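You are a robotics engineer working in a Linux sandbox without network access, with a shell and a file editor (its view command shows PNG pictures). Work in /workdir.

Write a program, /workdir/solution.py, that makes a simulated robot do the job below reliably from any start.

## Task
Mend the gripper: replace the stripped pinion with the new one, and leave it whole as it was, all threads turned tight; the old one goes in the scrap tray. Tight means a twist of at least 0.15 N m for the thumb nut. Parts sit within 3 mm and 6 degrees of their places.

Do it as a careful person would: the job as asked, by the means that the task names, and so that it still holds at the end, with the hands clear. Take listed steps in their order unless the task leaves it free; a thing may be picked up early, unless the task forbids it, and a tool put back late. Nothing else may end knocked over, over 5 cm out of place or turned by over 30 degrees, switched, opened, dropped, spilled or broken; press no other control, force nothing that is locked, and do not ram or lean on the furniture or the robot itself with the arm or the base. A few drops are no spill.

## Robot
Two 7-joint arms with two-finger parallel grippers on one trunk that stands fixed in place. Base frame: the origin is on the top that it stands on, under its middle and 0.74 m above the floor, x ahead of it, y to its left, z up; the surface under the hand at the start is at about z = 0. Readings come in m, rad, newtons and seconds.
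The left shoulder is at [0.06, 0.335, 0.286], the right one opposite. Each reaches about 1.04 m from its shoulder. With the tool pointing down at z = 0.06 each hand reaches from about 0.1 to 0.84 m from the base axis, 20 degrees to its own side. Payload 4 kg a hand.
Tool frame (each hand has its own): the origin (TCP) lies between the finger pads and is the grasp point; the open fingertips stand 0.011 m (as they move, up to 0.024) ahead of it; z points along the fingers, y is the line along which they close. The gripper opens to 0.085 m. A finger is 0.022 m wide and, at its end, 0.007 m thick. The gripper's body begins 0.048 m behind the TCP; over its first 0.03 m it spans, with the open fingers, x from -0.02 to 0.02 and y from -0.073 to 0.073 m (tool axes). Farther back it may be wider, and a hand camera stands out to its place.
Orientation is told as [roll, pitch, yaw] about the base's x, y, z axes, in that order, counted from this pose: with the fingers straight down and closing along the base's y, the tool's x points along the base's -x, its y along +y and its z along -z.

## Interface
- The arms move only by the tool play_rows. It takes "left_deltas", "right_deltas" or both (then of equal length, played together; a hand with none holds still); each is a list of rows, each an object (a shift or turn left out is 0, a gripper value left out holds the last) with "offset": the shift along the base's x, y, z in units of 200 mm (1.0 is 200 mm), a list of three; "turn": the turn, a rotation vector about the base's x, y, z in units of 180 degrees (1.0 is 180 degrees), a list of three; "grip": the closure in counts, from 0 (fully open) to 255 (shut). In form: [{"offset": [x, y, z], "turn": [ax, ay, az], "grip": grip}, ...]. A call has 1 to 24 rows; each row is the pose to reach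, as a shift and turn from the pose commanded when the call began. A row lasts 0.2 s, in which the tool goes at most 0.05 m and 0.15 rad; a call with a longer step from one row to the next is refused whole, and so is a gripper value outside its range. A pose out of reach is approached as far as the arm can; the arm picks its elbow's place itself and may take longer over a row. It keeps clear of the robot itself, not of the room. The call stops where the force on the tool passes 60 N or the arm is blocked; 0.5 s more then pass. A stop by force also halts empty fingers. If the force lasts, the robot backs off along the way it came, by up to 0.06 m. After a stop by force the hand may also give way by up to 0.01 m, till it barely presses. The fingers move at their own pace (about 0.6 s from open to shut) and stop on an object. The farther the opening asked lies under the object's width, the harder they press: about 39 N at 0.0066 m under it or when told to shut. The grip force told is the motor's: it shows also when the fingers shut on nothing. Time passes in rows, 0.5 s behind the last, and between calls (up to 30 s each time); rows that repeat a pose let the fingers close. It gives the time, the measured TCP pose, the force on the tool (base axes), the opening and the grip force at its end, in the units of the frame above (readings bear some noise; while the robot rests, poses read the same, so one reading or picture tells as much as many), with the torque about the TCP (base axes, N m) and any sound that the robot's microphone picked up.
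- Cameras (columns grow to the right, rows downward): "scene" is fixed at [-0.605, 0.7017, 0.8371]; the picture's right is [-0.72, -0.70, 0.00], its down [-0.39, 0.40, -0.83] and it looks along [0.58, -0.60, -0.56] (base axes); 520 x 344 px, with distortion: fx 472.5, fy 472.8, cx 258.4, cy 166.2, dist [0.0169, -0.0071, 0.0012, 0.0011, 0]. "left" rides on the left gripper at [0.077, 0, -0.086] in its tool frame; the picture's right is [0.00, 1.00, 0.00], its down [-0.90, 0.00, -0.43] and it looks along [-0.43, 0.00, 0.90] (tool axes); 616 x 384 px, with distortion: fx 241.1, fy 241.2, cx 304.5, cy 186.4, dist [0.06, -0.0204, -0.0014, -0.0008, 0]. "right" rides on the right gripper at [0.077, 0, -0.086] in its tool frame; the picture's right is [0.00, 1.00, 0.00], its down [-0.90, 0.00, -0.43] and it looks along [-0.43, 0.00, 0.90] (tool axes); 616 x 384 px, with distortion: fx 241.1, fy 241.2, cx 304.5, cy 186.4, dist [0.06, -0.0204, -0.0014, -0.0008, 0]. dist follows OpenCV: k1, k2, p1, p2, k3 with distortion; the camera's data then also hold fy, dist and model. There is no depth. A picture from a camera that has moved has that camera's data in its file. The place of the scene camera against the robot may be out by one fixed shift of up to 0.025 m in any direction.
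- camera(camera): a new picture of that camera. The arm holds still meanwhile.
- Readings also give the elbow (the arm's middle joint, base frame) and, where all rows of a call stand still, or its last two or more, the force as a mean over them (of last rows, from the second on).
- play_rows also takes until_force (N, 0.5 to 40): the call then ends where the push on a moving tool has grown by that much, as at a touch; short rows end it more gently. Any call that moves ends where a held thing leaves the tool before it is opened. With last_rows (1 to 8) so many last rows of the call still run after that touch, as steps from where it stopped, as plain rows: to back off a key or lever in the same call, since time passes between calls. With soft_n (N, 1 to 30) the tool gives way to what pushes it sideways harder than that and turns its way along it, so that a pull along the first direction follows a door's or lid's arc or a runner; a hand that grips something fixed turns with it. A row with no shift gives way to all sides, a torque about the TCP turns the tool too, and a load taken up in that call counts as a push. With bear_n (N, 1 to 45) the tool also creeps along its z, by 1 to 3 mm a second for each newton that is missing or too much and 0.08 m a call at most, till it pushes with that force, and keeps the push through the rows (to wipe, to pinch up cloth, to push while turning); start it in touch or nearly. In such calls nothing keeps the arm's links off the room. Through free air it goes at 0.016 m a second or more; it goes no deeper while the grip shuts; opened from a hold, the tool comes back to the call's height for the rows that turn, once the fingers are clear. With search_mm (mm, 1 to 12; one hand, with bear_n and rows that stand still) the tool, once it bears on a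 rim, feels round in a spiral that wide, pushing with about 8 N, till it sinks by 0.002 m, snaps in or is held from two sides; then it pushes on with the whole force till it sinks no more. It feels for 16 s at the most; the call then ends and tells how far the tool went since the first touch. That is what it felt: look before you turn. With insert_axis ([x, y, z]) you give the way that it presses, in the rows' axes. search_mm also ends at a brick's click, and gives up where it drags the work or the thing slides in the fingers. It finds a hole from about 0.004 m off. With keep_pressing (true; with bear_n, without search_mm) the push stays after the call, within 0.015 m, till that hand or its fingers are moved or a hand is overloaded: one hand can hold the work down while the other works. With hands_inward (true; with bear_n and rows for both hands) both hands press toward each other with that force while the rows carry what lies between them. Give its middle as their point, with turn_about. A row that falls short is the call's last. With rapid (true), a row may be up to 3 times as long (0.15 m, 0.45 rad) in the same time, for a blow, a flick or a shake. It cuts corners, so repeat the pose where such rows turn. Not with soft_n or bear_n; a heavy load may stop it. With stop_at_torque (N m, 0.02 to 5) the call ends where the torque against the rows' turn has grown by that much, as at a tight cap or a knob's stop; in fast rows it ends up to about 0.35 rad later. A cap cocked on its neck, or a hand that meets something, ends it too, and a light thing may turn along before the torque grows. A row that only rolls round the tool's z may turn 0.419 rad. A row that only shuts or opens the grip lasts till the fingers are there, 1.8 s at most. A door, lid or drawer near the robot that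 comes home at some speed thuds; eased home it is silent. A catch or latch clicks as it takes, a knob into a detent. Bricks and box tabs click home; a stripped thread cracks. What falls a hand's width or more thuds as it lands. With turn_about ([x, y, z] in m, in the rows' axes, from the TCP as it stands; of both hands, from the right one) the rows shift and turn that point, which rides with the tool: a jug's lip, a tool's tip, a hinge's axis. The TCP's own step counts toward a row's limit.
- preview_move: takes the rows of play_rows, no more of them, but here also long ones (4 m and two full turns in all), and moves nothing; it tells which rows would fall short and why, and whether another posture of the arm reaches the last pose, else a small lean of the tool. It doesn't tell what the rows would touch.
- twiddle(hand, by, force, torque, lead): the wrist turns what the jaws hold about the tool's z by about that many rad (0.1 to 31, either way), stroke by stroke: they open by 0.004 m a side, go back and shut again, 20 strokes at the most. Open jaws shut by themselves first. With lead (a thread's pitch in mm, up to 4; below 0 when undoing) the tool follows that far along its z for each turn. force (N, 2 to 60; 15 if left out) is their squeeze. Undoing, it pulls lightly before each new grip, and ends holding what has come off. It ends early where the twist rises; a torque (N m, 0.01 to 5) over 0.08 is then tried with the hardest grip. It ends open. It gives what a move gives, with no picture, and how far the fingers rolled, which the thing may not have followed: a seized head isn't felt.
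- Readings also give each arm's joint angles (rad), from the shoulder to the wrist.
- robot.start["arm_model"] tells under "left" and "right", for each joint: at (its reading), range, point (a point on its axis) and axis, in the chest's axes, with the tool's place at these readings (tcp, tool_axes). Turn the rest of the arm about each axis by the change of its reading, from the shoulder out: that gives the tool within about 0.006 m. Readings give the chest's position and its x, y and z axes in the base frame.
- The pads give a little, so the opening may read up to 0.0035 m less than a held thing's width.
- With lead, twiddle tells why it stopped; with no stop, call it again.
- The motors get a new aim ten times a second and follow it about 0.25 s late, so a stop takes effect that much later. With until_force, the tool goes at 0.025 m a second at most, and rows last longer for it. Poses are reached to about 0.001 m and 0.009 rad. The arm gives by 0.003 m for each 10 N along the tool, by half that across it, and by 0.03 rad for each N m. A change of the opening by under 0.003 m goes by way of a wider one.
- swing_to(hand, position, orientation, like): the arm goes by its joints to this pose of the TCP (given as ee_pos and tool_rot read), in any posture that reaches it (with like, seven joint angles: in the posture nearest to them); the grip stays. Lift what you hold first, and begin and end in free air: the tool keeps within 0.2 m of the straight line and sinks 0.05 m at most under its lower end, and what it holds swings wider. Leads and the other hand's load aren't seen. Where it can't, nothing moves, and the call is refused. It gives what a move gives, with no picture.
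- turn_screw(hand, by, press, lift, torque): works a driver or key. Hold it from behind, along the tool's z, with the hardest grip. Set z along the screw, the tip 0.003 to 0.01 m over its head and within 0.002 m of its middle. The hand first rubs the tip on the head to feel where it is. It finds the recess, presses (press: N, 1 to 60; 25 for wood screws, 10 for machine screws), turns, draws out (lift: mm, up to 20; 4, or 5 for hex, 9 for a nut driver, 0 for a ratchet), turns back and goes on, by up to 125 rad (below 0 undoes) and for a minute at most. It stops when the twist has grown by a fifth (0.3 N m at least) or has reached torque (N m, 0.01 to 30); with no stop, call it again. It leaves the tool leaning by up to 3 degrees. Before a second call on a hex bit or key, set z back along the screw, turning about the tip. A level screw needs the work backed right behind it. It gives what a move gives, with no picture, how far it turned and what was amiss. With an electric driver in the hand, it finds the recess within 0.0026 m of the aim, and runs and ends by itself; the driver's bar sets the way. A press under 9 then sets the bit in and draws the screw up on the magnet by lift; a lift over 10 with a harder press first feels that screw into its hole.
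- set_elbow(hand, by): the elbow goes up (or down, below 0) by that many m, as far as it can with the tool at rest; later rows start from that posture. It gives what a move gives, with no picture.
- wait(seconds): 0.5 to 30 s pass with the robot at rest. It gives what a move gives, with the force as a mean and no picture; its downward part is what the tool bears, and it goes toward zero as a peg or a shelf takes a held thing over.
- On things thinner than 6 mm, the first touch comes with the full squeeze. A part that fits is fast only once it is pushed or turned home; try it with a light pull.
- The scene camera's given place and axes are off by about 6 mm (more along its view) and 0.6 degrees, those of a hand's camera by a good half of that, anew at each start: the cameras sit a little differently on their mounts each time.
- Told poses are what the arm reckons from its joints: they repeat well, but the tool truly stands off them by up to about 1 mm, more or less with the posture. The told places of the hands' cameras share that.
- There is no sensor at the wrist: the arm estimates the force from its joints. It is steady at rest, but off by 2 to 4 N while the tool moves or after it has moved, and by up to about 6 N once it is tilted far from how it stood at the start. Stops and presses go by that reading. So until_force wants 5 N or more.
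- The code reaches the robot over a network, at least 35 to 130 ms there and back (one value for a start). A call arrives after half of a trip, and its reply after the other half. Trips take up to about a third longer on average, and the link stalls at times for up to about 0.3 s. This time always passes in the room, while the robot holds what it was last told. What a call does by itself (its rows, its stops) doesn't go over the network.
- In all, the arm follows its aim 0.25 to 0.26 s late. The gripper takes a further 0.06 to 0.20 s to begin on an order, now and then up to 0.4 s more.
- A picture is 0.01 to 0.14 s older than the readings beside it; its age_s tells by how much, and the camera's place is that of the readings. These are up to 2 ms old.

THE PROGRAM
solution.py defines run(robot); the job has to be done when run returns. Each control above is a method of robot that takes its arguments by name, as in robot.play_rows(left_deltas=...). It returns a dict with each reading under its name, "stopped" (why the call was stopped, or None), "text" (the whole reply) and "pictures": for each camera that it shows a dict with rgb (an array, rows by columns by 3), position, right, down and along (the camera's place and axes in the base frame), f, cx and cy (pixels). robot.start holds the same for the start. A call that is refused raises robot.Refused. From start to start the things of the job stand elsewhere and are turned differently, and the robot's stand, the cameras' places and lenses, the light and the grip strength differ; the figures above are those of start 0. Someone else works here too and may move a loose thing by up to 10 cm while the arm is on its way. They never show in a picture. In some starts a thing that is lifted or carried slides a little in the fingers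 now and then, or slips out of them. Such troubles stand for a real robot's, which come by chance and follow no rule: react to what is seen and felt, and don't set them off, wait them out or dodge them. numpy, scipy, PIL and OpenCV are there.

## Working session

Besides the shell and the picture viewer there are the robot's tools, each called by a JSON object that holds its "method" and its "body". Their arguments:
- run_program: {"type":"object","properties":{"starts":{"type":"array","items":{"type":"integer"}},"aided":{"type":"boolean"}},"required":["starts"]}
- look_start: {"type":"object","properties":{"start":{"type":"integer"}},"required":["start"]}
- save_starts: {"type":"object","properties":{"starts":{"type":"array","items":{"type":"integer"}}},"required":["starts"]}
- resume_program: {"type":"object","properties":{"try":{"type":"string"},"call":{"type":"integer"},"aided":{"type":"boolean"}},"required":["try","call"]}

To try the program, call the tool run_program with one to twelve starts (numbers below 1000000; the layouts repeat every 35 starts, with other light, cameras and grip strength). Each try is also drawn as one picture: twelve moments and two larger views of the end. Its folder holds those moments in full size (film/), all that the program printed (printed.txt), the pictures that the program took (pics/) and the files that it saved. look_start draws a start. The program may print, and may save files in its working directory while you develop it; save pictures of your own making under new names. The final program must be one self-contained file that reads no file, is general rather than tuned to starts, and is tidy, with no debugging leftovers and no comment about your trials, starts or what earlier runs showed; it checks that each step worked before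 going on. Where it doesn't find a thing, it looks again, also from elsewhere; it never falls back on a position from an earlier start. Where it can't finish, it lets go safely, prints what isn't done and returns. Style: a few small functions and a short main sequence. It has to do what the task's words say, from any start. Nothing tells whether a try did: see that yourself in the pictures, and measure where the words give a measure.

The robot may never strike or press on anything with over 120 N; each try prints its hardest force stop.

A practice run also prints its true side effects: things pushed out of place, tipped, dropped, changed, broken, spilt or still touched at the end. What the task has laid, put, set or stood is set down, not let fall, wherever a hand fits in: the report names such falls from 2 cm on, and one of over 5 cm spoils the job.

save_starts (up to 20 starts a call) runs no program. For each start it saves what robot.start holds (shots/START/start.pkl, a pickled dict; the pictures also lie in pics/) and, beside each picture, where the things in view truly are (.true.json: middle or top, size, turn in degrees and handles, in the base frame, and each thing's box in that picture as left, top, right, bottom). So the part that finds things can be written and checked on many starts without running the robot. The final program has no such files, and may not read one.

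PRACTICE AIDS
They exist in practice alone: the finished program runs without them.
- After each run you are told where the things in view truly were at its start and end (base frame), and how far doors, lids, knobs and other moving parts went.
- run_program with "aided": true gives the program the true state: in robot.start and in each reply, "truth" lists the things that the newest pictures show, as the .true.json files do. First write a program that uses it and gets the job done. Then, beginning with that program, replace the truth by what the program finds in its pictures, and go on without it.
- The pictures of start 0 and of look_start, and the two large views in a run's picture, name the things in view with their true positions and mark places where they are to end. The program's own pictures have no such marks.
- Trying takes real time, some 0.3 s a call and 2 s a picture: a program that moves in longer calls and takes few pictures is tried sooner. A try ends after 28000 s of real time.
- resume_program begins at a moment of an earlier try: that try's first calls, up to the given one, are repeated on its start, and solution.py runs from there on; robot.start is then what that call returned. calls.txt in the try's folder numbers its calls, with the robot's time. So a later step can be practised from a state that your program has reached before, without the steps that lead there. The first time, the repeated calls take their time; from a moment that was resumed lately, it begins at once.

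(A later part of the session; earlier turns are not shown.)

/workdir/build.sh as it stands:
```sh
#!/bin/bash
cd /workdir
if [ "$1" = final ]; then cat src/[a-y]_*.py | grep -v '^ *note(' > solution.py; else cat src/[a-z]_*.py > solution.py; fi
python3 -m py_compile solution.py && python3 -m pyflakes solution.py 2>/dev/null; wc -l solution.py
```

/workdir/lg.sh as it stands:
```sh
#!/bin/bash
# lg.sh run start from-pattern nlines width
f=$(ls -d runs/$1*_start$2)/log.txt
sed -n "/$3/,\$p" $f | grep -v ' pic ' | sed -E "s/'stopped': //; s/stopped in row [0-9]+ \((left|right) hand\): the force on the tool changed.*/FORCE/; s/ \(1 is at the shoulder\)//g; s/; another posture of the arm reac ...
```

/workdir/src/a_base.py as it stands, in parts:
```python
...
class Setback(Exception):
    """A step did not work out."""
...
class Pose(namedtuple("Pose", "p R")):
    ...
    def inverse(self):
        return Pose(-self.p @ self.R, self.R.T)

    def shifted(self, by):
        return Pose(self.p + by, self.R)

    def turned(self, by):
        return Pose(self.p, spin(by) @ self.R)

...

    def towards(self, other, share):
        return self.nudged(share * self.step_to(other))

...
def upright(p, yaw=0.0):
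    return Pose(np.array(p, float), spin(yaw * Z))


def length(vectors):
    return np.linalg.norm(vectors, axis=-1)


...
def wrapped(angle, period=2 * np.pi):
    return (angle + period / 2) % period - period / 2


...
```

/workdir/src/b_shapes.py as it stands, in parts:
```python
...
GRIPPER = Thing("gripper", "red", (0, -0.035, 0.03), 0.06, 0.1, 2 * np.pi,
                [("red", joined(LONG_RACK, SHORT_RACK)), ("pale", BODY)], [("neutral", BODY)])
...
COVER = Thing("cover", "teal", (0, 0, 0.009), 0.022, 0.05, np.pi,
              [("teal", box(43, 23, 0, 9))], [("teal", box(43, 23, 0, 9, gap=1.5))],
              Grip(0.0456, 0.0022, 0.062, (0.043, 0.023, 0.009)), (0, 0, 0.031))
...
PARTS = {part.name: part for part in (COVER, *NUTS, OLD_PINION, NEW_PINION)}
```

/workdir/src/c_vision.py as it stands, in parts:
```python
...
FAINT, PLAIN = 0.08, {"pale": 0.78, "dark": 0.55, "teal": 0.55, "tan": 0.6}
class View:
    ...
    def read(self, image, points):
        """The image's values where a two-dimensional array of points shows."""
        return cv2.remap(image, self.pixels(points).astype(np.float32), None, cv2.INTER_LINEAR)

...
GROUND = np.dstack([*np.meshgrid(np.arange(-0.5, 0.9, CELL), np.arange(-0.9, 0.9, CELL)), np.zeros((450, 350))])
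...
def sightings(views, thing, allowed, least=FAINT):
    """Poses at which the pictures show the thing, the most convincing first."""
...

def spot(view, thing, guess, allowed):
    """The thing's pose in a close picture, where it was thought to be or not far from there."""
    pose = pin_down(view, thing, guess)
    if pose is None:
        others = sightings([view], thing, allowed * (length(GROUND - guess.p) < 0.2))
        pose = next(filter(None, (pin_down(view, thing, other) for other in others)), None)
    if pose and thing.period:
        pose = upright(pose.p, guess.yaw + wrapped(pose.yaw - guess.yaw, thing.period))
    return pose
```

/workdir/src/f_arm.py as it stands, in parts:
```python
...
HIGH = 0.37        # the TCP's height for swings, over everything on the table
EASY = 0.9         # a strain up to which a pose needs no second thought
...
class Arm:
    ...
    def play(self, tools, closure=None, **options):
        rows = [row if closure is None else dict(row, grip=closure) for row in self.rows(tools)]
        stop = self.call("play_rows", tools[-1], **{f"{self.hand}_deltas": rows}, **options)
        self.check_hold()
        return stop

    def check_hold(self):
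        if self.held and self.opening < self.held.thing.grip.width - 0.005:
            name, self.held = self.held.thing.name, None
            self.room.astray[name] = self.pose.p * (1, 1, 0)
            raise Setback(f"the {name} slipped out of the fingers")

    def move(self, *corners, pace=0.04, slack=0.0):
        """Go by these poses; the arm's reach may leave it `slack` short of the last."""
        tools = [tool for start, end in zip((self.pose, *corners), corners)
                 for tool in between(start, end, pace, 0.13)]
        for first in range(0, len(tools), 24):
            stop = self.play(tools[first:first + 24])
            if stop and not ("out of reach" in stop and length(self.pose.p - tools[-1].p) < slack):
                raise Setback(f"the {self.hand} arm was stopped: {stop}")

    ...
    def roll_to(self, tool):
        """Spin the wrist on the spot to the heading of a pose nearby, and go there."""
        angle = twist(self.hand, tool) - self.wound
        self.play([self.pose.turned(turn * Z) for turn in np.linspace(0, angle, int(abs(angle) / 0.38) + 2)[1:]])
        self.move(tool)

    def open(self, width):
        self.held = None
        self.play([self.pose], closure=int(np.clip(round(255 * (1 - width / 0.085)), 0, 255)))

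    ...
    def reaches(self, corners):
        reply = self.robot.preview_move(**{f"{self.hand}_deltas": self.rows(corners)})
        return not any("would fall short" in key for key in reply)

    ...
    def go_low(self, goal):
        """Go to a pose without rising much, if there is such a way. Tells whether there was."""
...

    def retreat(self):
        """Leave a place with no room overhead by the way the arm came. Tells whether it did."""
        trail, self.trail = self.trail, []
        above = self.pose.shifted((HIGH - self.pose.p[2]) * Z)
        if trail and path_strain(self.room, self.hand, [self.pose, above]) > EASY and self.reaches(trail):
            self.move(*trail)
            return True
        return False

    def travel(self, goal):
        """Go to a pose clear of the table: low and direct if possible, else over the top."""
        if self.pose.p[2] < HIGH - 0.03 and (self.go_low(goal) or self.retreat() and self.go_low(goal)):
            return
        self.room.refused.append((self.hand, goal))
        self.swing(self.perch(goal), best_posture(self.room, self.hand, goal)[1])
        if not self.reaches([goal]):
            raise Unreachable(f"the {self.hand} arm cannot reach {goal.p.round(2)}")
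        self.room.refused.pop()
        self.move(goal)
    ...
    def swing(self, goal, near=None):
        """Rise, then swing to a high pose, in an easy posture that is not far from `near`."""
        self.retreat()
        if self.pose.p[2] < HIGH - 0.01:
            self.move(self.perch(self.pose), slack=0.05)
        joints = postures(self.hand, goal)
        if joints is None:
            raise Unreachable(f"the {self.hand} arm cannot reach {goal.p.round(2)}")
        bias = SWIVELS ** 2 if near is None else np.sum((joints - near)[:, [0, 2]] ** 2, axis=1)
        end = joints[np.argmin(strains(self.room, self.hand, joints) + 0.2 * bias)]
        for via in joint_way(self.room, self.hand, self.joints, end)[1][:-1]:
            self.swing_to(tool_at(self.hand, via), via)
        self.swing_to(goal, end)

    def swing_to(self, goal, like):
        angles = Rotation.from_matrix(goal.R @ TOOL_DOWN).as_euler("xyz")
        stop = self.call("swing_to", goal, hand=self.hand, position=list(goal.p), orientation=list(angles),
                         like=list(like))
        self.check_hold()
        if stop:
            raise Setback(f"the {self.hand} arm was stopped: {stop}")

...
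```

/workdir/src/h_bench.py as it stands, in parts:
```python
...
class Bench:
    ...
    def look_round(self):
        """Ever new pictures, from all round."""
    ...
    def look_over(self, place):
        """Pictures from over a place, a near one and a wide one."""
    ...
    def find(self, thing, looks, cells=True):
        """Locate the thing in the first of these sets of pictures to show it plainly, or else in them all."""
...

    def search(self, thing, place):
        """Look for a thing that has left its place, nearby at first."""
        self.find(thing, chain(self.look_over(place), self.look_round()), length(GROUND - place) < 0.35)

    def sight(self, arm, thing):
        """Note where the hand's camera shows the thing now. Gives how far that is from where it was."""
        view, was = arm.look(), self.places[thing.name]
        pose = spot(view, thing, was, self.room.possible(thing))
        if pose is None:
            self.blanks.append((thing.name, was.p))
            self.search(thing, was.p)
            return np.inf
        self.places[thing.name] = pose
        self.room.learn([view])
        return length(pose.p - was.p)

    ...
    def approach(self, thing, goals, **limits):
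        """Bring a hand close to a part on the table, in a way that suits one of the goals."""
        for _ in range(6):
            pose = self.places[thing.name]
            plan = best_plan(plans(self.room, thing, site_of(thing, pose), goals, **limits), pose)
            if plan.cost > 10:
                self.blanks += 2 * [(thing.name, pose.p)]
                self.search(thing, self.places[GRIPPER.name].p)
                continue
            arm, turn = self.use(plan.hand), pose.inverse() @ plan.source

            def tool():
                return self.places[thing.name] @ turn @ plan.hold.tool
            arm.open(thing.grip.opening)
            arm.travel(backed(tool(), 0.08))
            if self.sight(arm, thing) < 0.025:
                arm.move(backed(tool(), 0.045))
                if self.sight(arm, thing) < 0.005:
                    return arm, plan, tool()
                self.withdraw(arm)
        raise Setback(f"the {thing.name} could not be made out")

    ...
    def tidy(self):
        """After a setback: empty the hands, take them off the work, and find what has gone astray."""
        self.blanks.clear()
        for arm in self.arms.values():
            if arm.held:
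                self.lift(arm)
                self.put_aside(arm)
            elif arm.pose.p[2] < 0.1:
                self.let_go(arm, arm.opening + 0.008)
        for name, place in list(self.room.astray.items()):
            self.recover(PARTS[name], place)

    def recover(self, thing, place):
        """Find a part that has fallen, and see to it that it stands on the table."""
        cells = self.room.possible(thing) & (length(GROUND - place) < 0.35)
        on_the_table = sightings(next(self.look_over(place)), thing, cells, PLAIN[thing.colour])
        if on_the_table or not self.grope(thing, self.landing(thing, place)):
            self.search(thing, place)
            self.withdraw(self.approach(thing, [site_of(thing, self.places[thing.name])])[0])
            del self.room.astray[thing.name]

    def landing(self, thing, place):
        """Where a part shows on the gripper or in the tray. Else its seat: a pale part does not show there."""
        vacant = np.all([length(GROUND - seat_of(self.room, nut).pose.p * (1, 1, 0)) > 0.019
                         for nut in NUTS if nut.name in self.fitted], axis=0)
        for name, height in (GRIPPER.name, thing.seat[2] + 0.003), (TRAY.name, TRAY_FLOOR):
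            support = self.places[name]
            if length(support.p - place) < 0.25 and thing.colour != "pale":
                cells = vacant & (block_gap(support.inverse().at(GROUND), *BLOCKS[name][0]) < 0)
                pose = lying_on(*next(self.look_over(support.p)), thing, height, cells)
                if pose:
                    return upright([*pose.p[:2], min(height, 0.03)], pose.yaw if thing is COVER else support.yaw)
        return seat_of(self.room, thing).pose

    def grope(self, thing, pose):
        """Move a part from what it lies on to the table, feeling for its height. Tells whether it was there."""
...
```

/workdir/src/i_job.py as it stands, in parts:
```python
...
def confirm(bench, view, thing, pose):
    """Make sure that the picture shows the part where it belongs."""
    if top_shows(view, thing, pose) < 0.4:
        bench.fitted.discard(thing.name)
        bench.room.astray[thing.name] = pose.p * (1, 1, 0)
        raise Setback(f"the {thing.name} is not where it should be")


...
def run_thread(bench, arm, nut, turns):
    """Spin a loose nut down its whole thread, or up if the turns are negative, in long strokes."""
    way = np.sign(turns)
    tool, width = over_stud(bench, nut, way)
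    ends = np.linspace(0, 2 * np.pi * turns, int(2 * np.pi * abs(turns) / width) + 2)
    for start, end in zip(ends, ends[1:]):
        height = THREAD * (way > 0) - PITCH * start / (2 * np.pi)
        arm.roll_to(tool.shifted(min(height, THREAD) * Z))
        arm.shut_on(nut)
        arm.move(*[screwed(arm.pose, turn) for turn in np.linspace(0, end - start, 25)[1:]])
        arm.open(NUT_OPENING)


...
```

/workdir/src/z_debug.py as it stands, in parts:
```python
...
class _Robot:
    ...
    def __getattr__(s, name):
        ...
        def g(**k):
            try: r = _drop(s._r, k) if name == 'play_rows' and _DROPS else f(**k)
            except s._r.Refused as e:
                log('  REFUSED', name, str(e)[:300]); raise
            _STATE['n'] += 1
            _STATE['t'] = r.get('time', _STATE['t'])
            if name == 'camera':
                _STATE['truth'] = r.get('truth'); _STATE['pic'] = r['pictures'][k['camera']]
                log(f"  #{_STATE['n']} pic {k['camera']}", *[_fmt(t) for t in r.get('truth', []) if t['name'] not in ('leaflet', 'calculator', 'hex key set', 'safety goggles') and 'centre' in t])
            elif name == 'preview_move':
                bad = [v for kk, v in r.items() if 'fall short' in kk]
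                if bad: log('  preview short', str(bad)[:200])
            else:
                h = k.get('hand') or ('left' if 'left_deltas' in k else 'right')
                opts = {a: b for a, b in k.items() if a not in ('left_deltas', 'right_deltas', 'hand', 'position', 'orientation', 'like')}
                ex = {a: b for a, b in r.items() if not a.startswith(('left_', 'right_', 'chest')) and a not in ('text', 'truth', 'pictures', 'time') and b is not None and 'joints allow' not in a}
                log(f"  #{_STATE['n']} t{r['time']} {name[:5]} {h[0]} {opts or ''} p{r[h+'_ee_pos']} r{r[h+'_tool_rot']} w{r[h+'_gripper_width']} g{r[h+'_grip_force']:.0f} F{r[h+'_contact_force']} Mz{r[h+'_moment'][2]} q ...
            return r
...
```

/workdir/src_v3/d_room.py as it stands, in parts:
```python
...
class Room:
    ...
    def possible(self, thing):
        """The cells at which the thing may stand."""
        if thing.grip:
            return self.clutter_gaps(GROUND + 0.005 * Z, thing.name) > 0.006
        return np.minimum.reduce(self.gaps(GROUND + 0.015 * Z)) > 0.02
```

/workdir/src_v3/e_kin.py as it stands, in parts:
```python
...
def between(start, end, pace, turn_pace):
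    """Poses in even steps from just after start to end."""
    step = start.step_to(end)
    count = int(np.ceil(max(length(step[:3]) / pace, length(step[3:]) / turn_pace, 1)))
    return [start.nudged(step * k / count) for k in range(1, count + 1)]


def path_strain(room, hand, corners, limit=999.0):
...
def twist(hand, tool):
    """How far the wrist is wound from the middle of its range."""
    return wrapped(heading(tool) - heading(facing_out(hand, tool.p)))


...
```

View /workdir/runs/031_start27/film.png

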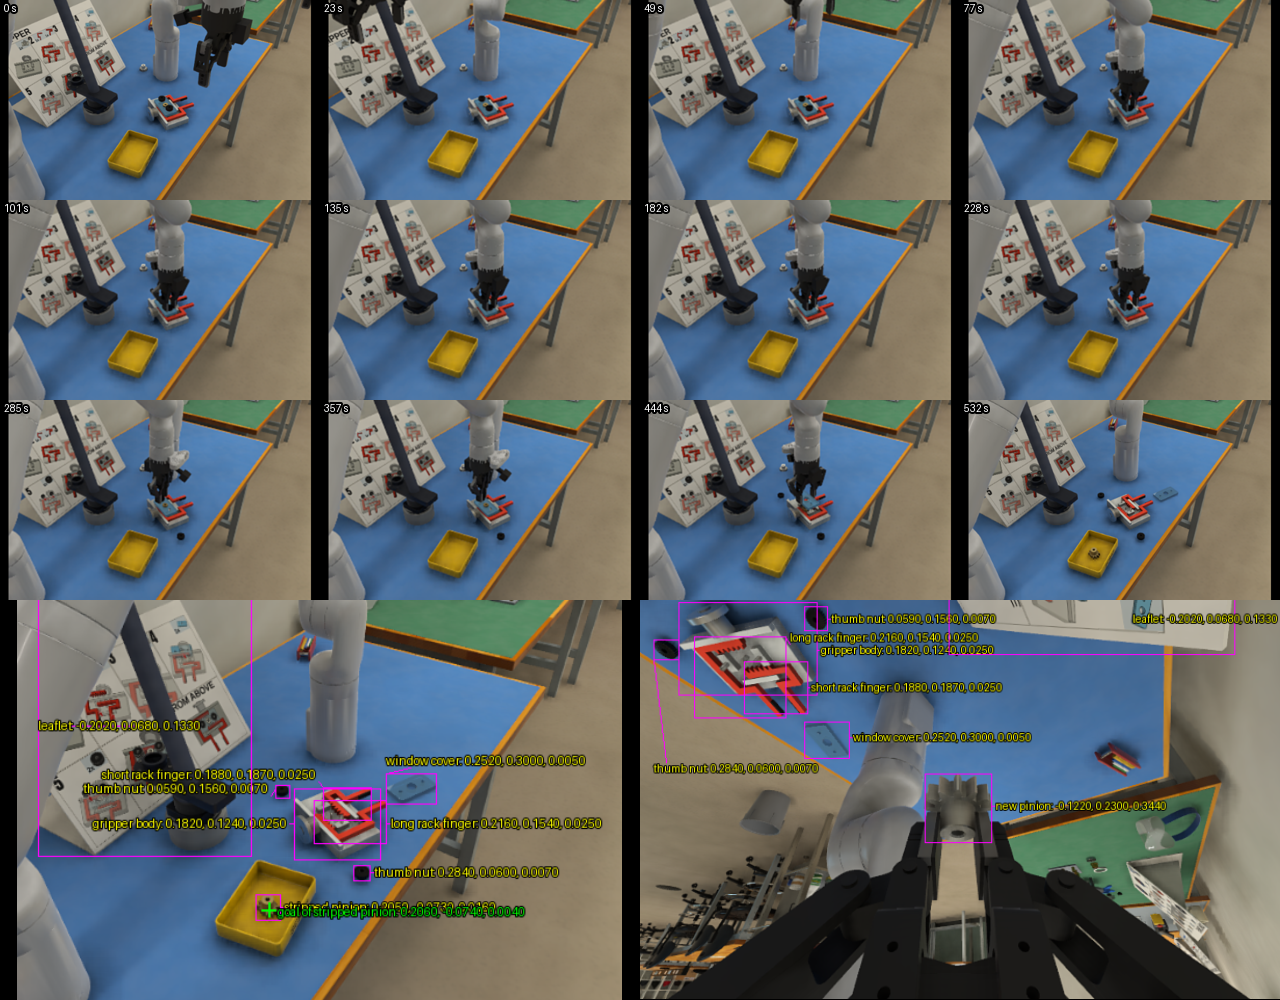

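```bash
cd /workdir && ./lg.sh 031 27 'fit the new pinion' 32 200; echo; ./lg.sh 029 27 'fit the new pinion' 32 200
```

```text
==== fit the new pinion t=476.3 cpu=14 fitter=right
  #250 t48.8 r  p[.2161,.1186,.1157] r[.003,.0,-.403] w.03 g0 F[-1.2,-.5,1.3] Mz.07 q7 1.731 
     spot gripper [.1851 .1303 .    ] -> [.185  .1304 .    ] 157.0
  #252 t484.4 r  p[.2159,.1183,.1156] r[.005,.0,-.405] w.04 g0 F[-1.5,-.2,.7] Mz.08 q7 1.73 
  preview short ["row 3 (row 3: the arm would meet the robot's body; short by .028 m and .559 rad AP)"]
  #259 t487.8 r  p[.2155,.1175,.3706] r[.007,.0,-.405] w.04 g0 F[-1.3,.9,1.7] Mz.01 q7 1.627 
  #260 t493.3 swing r  p[.1097,-.1934,.4202] r[.002,-.002,-1.908] w.04 g0 F[1.0,-.2,1.1] Mz-.04 q7 .017 
  #261 t495.7 swing r  p[.1259,.0466,.3905] r[.103,.271,-2.1] w.04 g0 F[-.8,-.3,1.0] Mz-.11 q7 -.579 
  REFUSED swing_to it found no way there; nothing moved
==== SETBACK swing_to was refused: it found no way there; nothing moved t=495.7 cpu=18 fitter=right
  #262 t498.4 swing r  p[.1085,-.1939,.4204] r[.0,.003,-1.906] w.04 g0 F[-.2,.5,.5] Mz-.1 q7 .01 
  #263 t503.2 swing r  p[.2155,.1181,.3695] r[.0,.0,-.405] w.04 g0 F[-.5,-.1,.7] Mz.0 q7 1.316 
  #265 t505.4 r  p[.2154,.1174,.1146] r[-.002,.0,-.396] w.04 g0 F[-.9,.4,1.0] Mz-.03 q7 1.178 
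     spot gripper [.185  .1304 .    ] -> [.185  .1305 .    ] 157.0
  #267 t508.7 r  p[.2157,.1173,.1146] r[-.002,.0,-.396] w.04 g0 F[-1.1,-.2,1.1] Mz-.01 q7 1.18 
  #269 t511.9 r  p[-.0637,.2708,.1077] r[.0,-.501,1.047] w.04 g0 F[.1,-.9,1.0] Mz.05 q7 1.391 
     spot new pinion [-.0419  .3088  .    ] -> [-.042   .3104  .    ] -2.7
  #271 t513.2 r  p[-.057,.2877,.0779] r[.002,-.503,1.001] w.04 g0 F[.6,-.8,.4] Mz.1 q7 1.349 
     spot new pinion [-.042   .3104  .    ] -> [-.042   .3102  .    ] -3.3
  #273 t514.6 r  p[-.0525,.2939,.0651] r[.002,-.499,.984] w.04 g0 F[-.1,-.7,1.6] Mz.01 q7 1.339 
  #274 t516.6 r {'until_force': 6} p[-.0451,.3061,.0379] r[.0,-.499,.984] w.04 g0 F[-.6,-1.0,2.7] Mz-.08 q7 1.326 
  #275 t517.7 r  p[-.0451,.3061,.0378] r[.002,-.499,.993] w.0181 g35 F[1.1,-.6,2.3] Mz-.04 q7 1.33 
  #276 t519.0 r  p[-.0448,.306,.098] r[.001,-.499,.991] w.0181 g35 F[.0,-.6,.3] Mz-.06 q7 1.449 
  preview short ['row 2,3 (row 2: the arm would meet the other arm; short by .018 m and .593 rad AP)']
  #280 t523.5 r  p[-.1253,.2253,.3702] r[.0,-.499,.993] w.0181 g35 F[-.3,-.4,-.1] Mz.0 q7 1.548 
  REFUSED swing_to it found no way there; nothing moved
==== SETBACK swing_to was refused: it found no way there; nothing moved t=523.5 cpu=21 fitter=right
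  #281 t524.4 r  p[-.1252,.2256,.3699] r[.0,-.499,.993] w.0181 g35 F[-.2,-.3,.6] Mz.0 q7 1.548 
  REFUSED swing_to it found no way there; nothing moved
==== SETBACK swing_to was refused: it found no way there; nothing moved t=524.4 cpu=22 fitter=right
  #282 t526.1 r  p[-.1252,.2256,.37] r[.0,-.499,.993] w.0181 g34 F[-.3,-.2,.4] Mz-.01 q7 1.548 
  REFUSED swing_to it found no way there; nothing moved

==== fit the new pinion t=479.4 cpu=17 fitter=right
  #250 t483.7 r  p[.2134,.1126,.1152] r[-.002,-.003,-.494] w.03 g0 F[-.8,-.7,.6] Mz-.05 q7 1.656 
     spot gripper [.1845 .1284 .    ] -> [.1847 .1286 .    ] 151.5
  #252 t487.8 r  p[.214,.1129,.115] r[.0,-.003,-.498] w.04 g0 F[-1.0,.1,1.3] Mz-.02 q7 1.656 
  preview short ["row 3 (row 3: the arm would meet the robot's body; short by .027 m and .541 rad AP)"]
  #259 t491.5 r  p[.2137,.1121,.3707] r[.0,.004,-.497] w.04 g0 F[.4,-.9,.5] Mz.04 q7 1.545 
  #260 t496.7 swing r  p[.1096,-.1933,.4203] r[-.005,.0,-1.904] w.04 g0 F[-.2,.6,.6] Mz-.01 q7 .017 
  #261 t499.2 swing r  p[.1269,.0502,.3921] r[.101,.267,-2.103] w.04 g0 F[-2.2,-.9,2.4] Mz-.01 q7 -.574 
  REFUSED swing_to it found no way there; nothing moved
==== SETBACK swing_to was refused: it found no way there; nothing moved t=499.2 cpu=22 fitter=right
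  #262 t501.9 swing r  p[.1078,-.193,.4202] r[-.002,.002,-1.9] w.04 g0 F[-1.3,.5,1.3] Mz-.05 q7 .012 
  #263 t506.2 swing r  p[.2141,.1134,.3695] r[.0,-.003,-.497] w.04 g0 F[.3,-.7,1.9] Mz.0 q7 1.225 
  #265 t508.4 r  p[.2137,.1128,.115] r[-.001,.002,-.499] w.04 g0 F[-1.6,.3,1.6] Mz.01 q7 1.082 
     spot gripper [.1847 .1286 .    ] -> [.1845 .1284 .    ] 151.5
  #267 t512.2 r  p[.2136,.1129,.1154] r[-.001,.002,-.499] w.04 g0 F[-1.3,.3,1.0] Mz.0 q7 1.082 
  #269 t52.2 r  p[-.0754,.2587,.0955] r[.0,.749,-2.098] w.04 g0 F[-.3,-.5,1.6] Mz-.05 q7 -2.089 
     spot new pinion [-.0427  .3151  .    ] -> [-.0422  .3103  .    ] -3.2
  #271 t521.6 r  p[-.0649,.2752,.069] r[.002,.747,-2.147] w.04 g0 F[.6,-1.2,1.8] Mz.22 q7 -2.122 
     spot new pinion [-.0422  .3103  .    ] -> [-.0422  .3102  .    ] -3.2
  #273 t522.8 r  p[-.0594,.2838,.0577] r[.002,.745,-2.145] w.04 g0 F[-.2,-1.4,1.4] Mz.1 q7 -2.108 
  #274 t524.6 r {'until_force': 6} p[-.0478,.3006,.0365] r[.002,.745,-2.147] w.04 g0 F[-.9,-1.0,.9] Mz-.09 q7 -2.087 
  #275 t525.6 r  p[-.0481,.3005,.0367] r[.005,.754,-2.143] w.0181 g34 F[.1,.2,1.6] Mz-.06 q7 -2.093 
  #276 t526.8 r  p[-.0474,.301,.0963] r[.007,.752,-2.145] w.0181 g35 F[-.2,-1.2,.8] Mz.01 q7 -2.025 
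  #278 t532.0 r  p[-.0106,.1664,.0965] r[-.003,.751,-.503] w.0181 g35 F[-.8,.2,.5] Mz-.25 q7 .159 
  #279 t533.0 r  p[-.0108,.1669,.0663] r[.0,.753,-.499] w.0181 g35 F[-1.7,1.1,-.6] Mz-.14 q7 .173 
  #280 t535.2 r {'until_force': 6} p[-.0104,.1667,.0368] r[.002,.751,-.499] w.0181 g35 F[-.3,.3,1.8] Mz-.39 q7 .19 {"FORCE
  #281 t536.1 r  p[-.0105,.1666,.0367] r[.002,.751,-.499] w.03 g0 F[-.6,.4,1.0] Mz-.36 q7 .19 
  #282 t537.3 r  p[.0259,.1472,.081] r[.003,.751,-.497] w.03 g0 F[-1.6,.5,-.1] Mz-.28 q7 .258 
  #283 t538.4 r  p[.0255,.1474,.0808] r[.002,.751,-.497] w.04 g0 F[-1.2,.2,-.2] Mz-.29 q7 .26 
  #285 t541.3 r  p[-.0201,.1719,.1143] r[-.002,.002,-1.023] w.04 g0 F[-.2,-1.3,.2] Mz-.01 q7 -.485 
     spot new pinion [-.02   .172  .   ] -> [-.0201  .1718  .    ] -28.6
  #287 t542.5 r  p[-.0206,.1721,.0806] r[.0,-.002,-1.021] w.04 g0 F[-1.7,-.3,1.2] Mz.09 q7 -.506 
```

```bash
cd /workdir && cp -r src src_v4 && python3 - <<'EOF'
import re
def sub(path, old, new):
    s = open(path).read(); assert s.count(old) == 1, (path, old, s.count(old)); open(path, 'w').write(s.replace(old, new))

# slow rolls
sub('src/f_arm.py', '''        """Spin the wrist on the spot to the heading of a pose nearby, and go there."""
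        angle = twist(self.hand, tool) - self.wound
        self.play([self.pose.turned(turn * Z) for turn in np.linspace(0, angle, int(abs(angle) / 0.38) + 2)[1:]])
        self.move(tool)
''', '''        """Spin the wrist on the spot to the heading of a pose nearby, and go there.

        It turns slowly enough for the last joint alone; a faster turn would swing the elbow down.
        """
        angle = twist(self.hand, tool) - self.wound
        self.move(*[self.pose.turned(share * angle * Z) for share in (1 / 3, 2 / 3, 1)], turn_pace=0.2)
        self.move(tool)
''')
sub('src/f_arm.py', '''    def move(self, *corners, pace=0.04, slack=0.0):''', '''    def move(self, *corners, pace=0.04, turn_pace=0.13, slack=0.0):''')
sub('src/f_arm.py', '''between(start, end, pace, 0.13)]''', '''between(start, end, pace, turn_pace)]''')

# retreat when a swing is refused
sub('src/f_arm.py', '''    def retreat(self):
        """Leave a place with no room overhead by the way the arm came. Tells whether it did."""
        trail, self.trail = self.trail, []
        above = self.pose.shifted((HIGH - self.pose.p[2]) * Z)
        if trail and path_strain(self.room, self.hand, [self.pose, above]) > EASY and self.reaches(trail):
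            self.move(*trail)
            return True
        return False

    def travel(self, goal):
        """Go to a pose clear of the table: low and direct if possible, else over the top."""
        if self.pose.p[2] < HIGH - 0.03 and (self.go_low(goal) or self.retreat() and self.go_low(goal)):
            return
''', '''    def retreat(self):
        """Go back by the way the arm came, if it can. Tells whether it did."""
        trail, self.trail = self.trail, []
        if trail and self.reaches(trail):
            self.move(*trail)
            return True
        return False

    def duck_out(self):
        """Retreat if there is no room overhead. Tells whether it did."""
        above = self.pose.shifted((HIGH - self.pose.p[2]) * Z)
        return path_strain(self.room, self.hand, [self.pose, above]) > EASY and self.retreat()

    def travel(self, goal):
        """Go to a pose clear of the table: low and direct if possible, else over the top."""
        if self.pose.p[2] < HIGH - 0.03 and (self.go_low(goal) or self.duck_out() and self.go_low(goal)):
            return
''')
sub('src/f_arm.py', '''        """Rise, then swing to a high pose, in an easy posture that is not far from `near`."""
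        self.retreat()
        if self.pose.p[2] < HIGH - 0.01:
''', '''        """Go to a high pose, from here or else from where the arm came."""
        self.duck_out()
        try:
            self.rise_and_swing(goal, near)
        except Unreachable:
            if not self.retreat():
                raise
            self.rise_and_swing(goal, near)

    def rise_and_swing(self, goal, near):
        """Rise, then swing to a high pose, in an easy posture that is not far from `near`."""
        if self.pose.p[2] < HIGH - 0.01:
''')
sub('src/f_arm.py', '''                         like=list(like))
        self.check_hold()
''', '''                         like=list(like))
        self.trail = []
        self.check_hold()
''')

# keep the yaw of a thing that went astray
sub('src/f_arm.py', '''            name, self.held = self.held.thing.name, None
            self.room.astray[name] = self.pose.p * (1, 1, 0)
            raise Setback(f"the {name} slipped out of the fingers")
''', '''            hold, self.held = self.held, None
            self.room.astray[hold.thing.name] = (self.pose @ hold.tool.inverse()).grounded()
            raise Setback(f"the {hold.thing.name} slipped out of the fingers")
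''')
sub('src/a_base.py', '''    def towards(self, other, share):''', '''    def grounded(self):
        return upright(self.p * (1, 1, 0), self.yaw)

    def towards(self, other, share):''')
sub('src/i_job.py', "bench.room.astray[thing.name] = pose.p * (1, 1, 0)", "bench.room.astray[thing.name] = pose.grounded()")
sub('src/c_vision.py', '''def spot(view, thing, guess, allowed):''', '''def least_turned(thing, pose, was):
    """Of the poses in which the thing looks the same, the one nearest to how it was."""
    return upright(pose.p, was.yaw + (wrapped(pose.yaw - was.yaw, thing.period) if thing.period else 0))


def spot(view, thing, guess, allowed):''')
sub('src/c_vision.py', '''    if pose and thing.period:
        pose = upright(pose.p, guess.yaw + wrapped(pose.yaw - guess.yaw, thing.period))
    return pose
''', '''    return pose and least_turned(thing, pose, guess)
''')
sub('src/h_bench.py', '''    def search(self, thing, place):
        """Look for a thing that has left its place, nearby at first."""
        self.find(thing, chain(self.look_over(place), self.look_round()), length(GROUND - place) < 0.35)
''', '''    def search(self, thing, was):
        """Look for a thing that has left its place, nearby at first."""
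        self.find(thing, chain(self.look_over(was.p), self.look_round()), length(GROUND - was.p) < 0.35)
        self.places[thing.name] = least_turned(thing, self.places[thing.name], was)
''')
sub('src/h_bench.py', "            self.search(thing, was.p)\n", "            self.search(thing, was)\n")
sub('src/h_bench.py', "self.search(thing, self.places[GRIPPER.name].p)", "self.search(thing, upright(self.places[GRIPPER.name].p, pose.yaw))")
sub('src/h_bench.py', '''        for name, place in list(self.room.astray.items()):
            self.recover(PARTS[name], place)

    def recover(self, thing, place):
        """Find a part that has fallen, and see to it that it stands on the table."""
        cells = self.room.possible(thing) & (length(GROUND - place) < 0.35)
        on_the_table = sightings(next(self.look_over(place)), thing, cells, PLAIN[thing.colour])
        if on_the_table or not self.grope(thing, self.landing(thing, place)):
            self.search(thing, place)
''', '''        for name, was in list(self.room.astray.items()):
            self.recover(PARTS[name], was)

    def recover(self, thing, was):
        """Find a part that has fallen, and see to it that it stands on the table."""
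        cells = self.room.possible(thing) & (length(GROUND - was.p) < 0.35)
        on_the_table = sightings(next(self.look_over(was.p)), thing, cells, PLAIN[thing.colour])
        if on_the_table or not self.grope(thing, self.landing(thing, was)):
            self.search(thing, was)
''')
sub('src/h_bench.py', "    def landing(self, thing, place):", "    def landing(self, thing, was):")
sub('src/h_bench.py', "if length(support.p - place) < 0.25 and", "if length(support.p - was.p) < 0.25 and")
sub('src/h_bench.py', '''                    return upright([*pose.p[:2], min(height, 0.03)], pose.yaw if thing is COVER else support.yaw)
''', '''                    yaw = least_turned(thing, pose, was).yaw if thing is COVER else support.yaw
                    return upright([*pose.p[:2], min(height, 0.03)], yaw)
''')
sub('src/z_debug.py', """q7 {r[h+'_joint angles'][6]}\"""", """q7 {r[h+'_joint angles'][6]} e{r[h+'_elbow'][2]:.2f}\"""")
EOF
./build.sh; cat b.py w.py r.py | head -70
```

```text
1632 solution.py
import re,sys,glob,numpy as np
for f in sorted(glob.glob(f'runs/{sys.argv[1]}*/log.txt')):
    last=None; step=''; out=[]
    for l in open(f):
        if '====' in l: step=l[5:].split(' t=')[0][:32]
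        g=re.search(r'#(\d+) pic .*?gripper (\[[^]]*\]) y(-?\d+)',l)
        if g:
            cur=np.r_[eval(g.group(2)),int(g.group(3))]
            if last is not None:
                d=np.linalg.norm(cur[:3]-last[:3])*1000; a=(cur[3]-last[3]+180)%360-180
                if d>2.5 or abs(a)>1.5: out.append(f'   #{n}-{g.group(1)} {step}: {d:.0f}mm {a:.0f}deg')
            last=cur; n=g.group(1)
    print(f); print('\n'.join(out))
import re,sys,glob,numpy as np
for f in sorted(glob.glob(f'runs/{sys.argv[1]}*/log.txt')):
    L=open(f).read().split('\n'); last=None; print(f)
    for i,l in enumerate(L):
        if '====' in l and 'screw' in l: print(l[:40])
        if ' pic ' in l:
            nuts=[(np.array(eval(a)),int(b)) for a,b in re.findall(r'thumb nu(\[[^]]*\]) y(-?\d+)',l)]
            g=re.search(r'gripper (\[[^]]*\]) y(-?\d+)',l)
            if i and 'wrench' in L[i-1] and last:
                j=max(k for k in range(i-5,i) if 'bear_n' in L[k] or 'stop_at' in L[k] and 'play' in L[k])
                p=np.array(eval(re.search(r' p(\[[^]]*\])',L[j]).group(1)))
                n=min(nuts,key=lambda n:np.linalg.norm(n[0][:2]-p[:2])); m=min(last[0],key=lambda n:np.linalg.norm(n[0][:2]-p[:2]))
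                mz=[float(re.search(r'Mz(\S+)',L[k]).group(1)) for k in (j-1,j,j+1)]
                print('   ',L[i-1].strip()[7:].replace("'stop_at_torque': ",''),'STOP' if 'stopped' in L[j] else '    ','Mz',mz,'nut z',n[0][2],'dnut %.2f'%np.radians((m[1]-n[1]+180)%360-180),'body',g and g.group(2), 'Fz',re.search(r' F\[.*?, .*?, (.*?)\]',L[j]).group(1),'w',re.search(r' w(\S+)',L[j]).group(1))
            last=(nuts,g)
        if 'twidd' in l and "'torque'" in l and ('stopped' in l or "'strokes': 2" not in l): print('    tw',re.search(r'#\d+',l).group(0),re.search(r'p\[[^]]*\]',l).group(0),l[l.index('q7')+9:][:150])
"""rack shifts along a run, from the truth in the log"""
import re,sys,glob,numpy as np
for f in sorted(glob.glob(f'runs/{sys.argv[1]}*/log.txt')):
    first=last=None; step=''; out=[]
    for l in open(f):
        if '====' in l: step=l[5:].split(' t=')[0][:32]
        g=re.search(r'#(\d+) pic .*?gripper (\[[^]]*\]) y(-?\d+) short ra(\[[^]]*\]) y-?\d+ long rac(\[[^]]*\])',l)
        if g:
            b,s,k=(np.array(eval(g.group(i))) for i in (2,4,5)); a=np.radians(int(g.group(3))); u=np.array([np.cos(a),np.sin(a),0])
            cur=np.array([(s-b)@u,(k-b)@u])*1000
            if first is None: first=last=cur
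            if abs(cur-last).max()>2: out.append(f'#{n}-{g.group(1)} {step}: {(cur-first).round(1)}')
            last=cur; n=g.group(1)
    print(f.split('/')[1],(last-first).round(1),*out)
```

```bash
cd /workdir && python3 - <<'EOF'
def sub(path, old, new):
    s = open(path).read(); assert s.count(old) == 1, (path, old, s.count(old)); open(path, 'w').write(s.replace(old, new))
sub('src/i_job.py', '''    """Spin a loose nut down its whole thread, or up if the turns are negative, in long strokes."""
''', '''    """Spin a loose nut down its whole thread, or up if the turns are negative, in long strokes.

    The first stroke is a quarter turn, so that the next grip centres the nut on the wrist's axis.
    """
''')
sub('src/i_job.py', '''    ends = np.linspace(0, 2 * np.pi * turns, int(2 * np.pi * abs(turns) / width) + 2)
''', '''    ends = np.r_[0, np.linspace(way * np.pi / 2, 2 * np.pi * turns, int(2 * np.pi * abs(turns) / width) + 2)]
''')
EOF
./build.sh
```

```text
1635 solution.py
```

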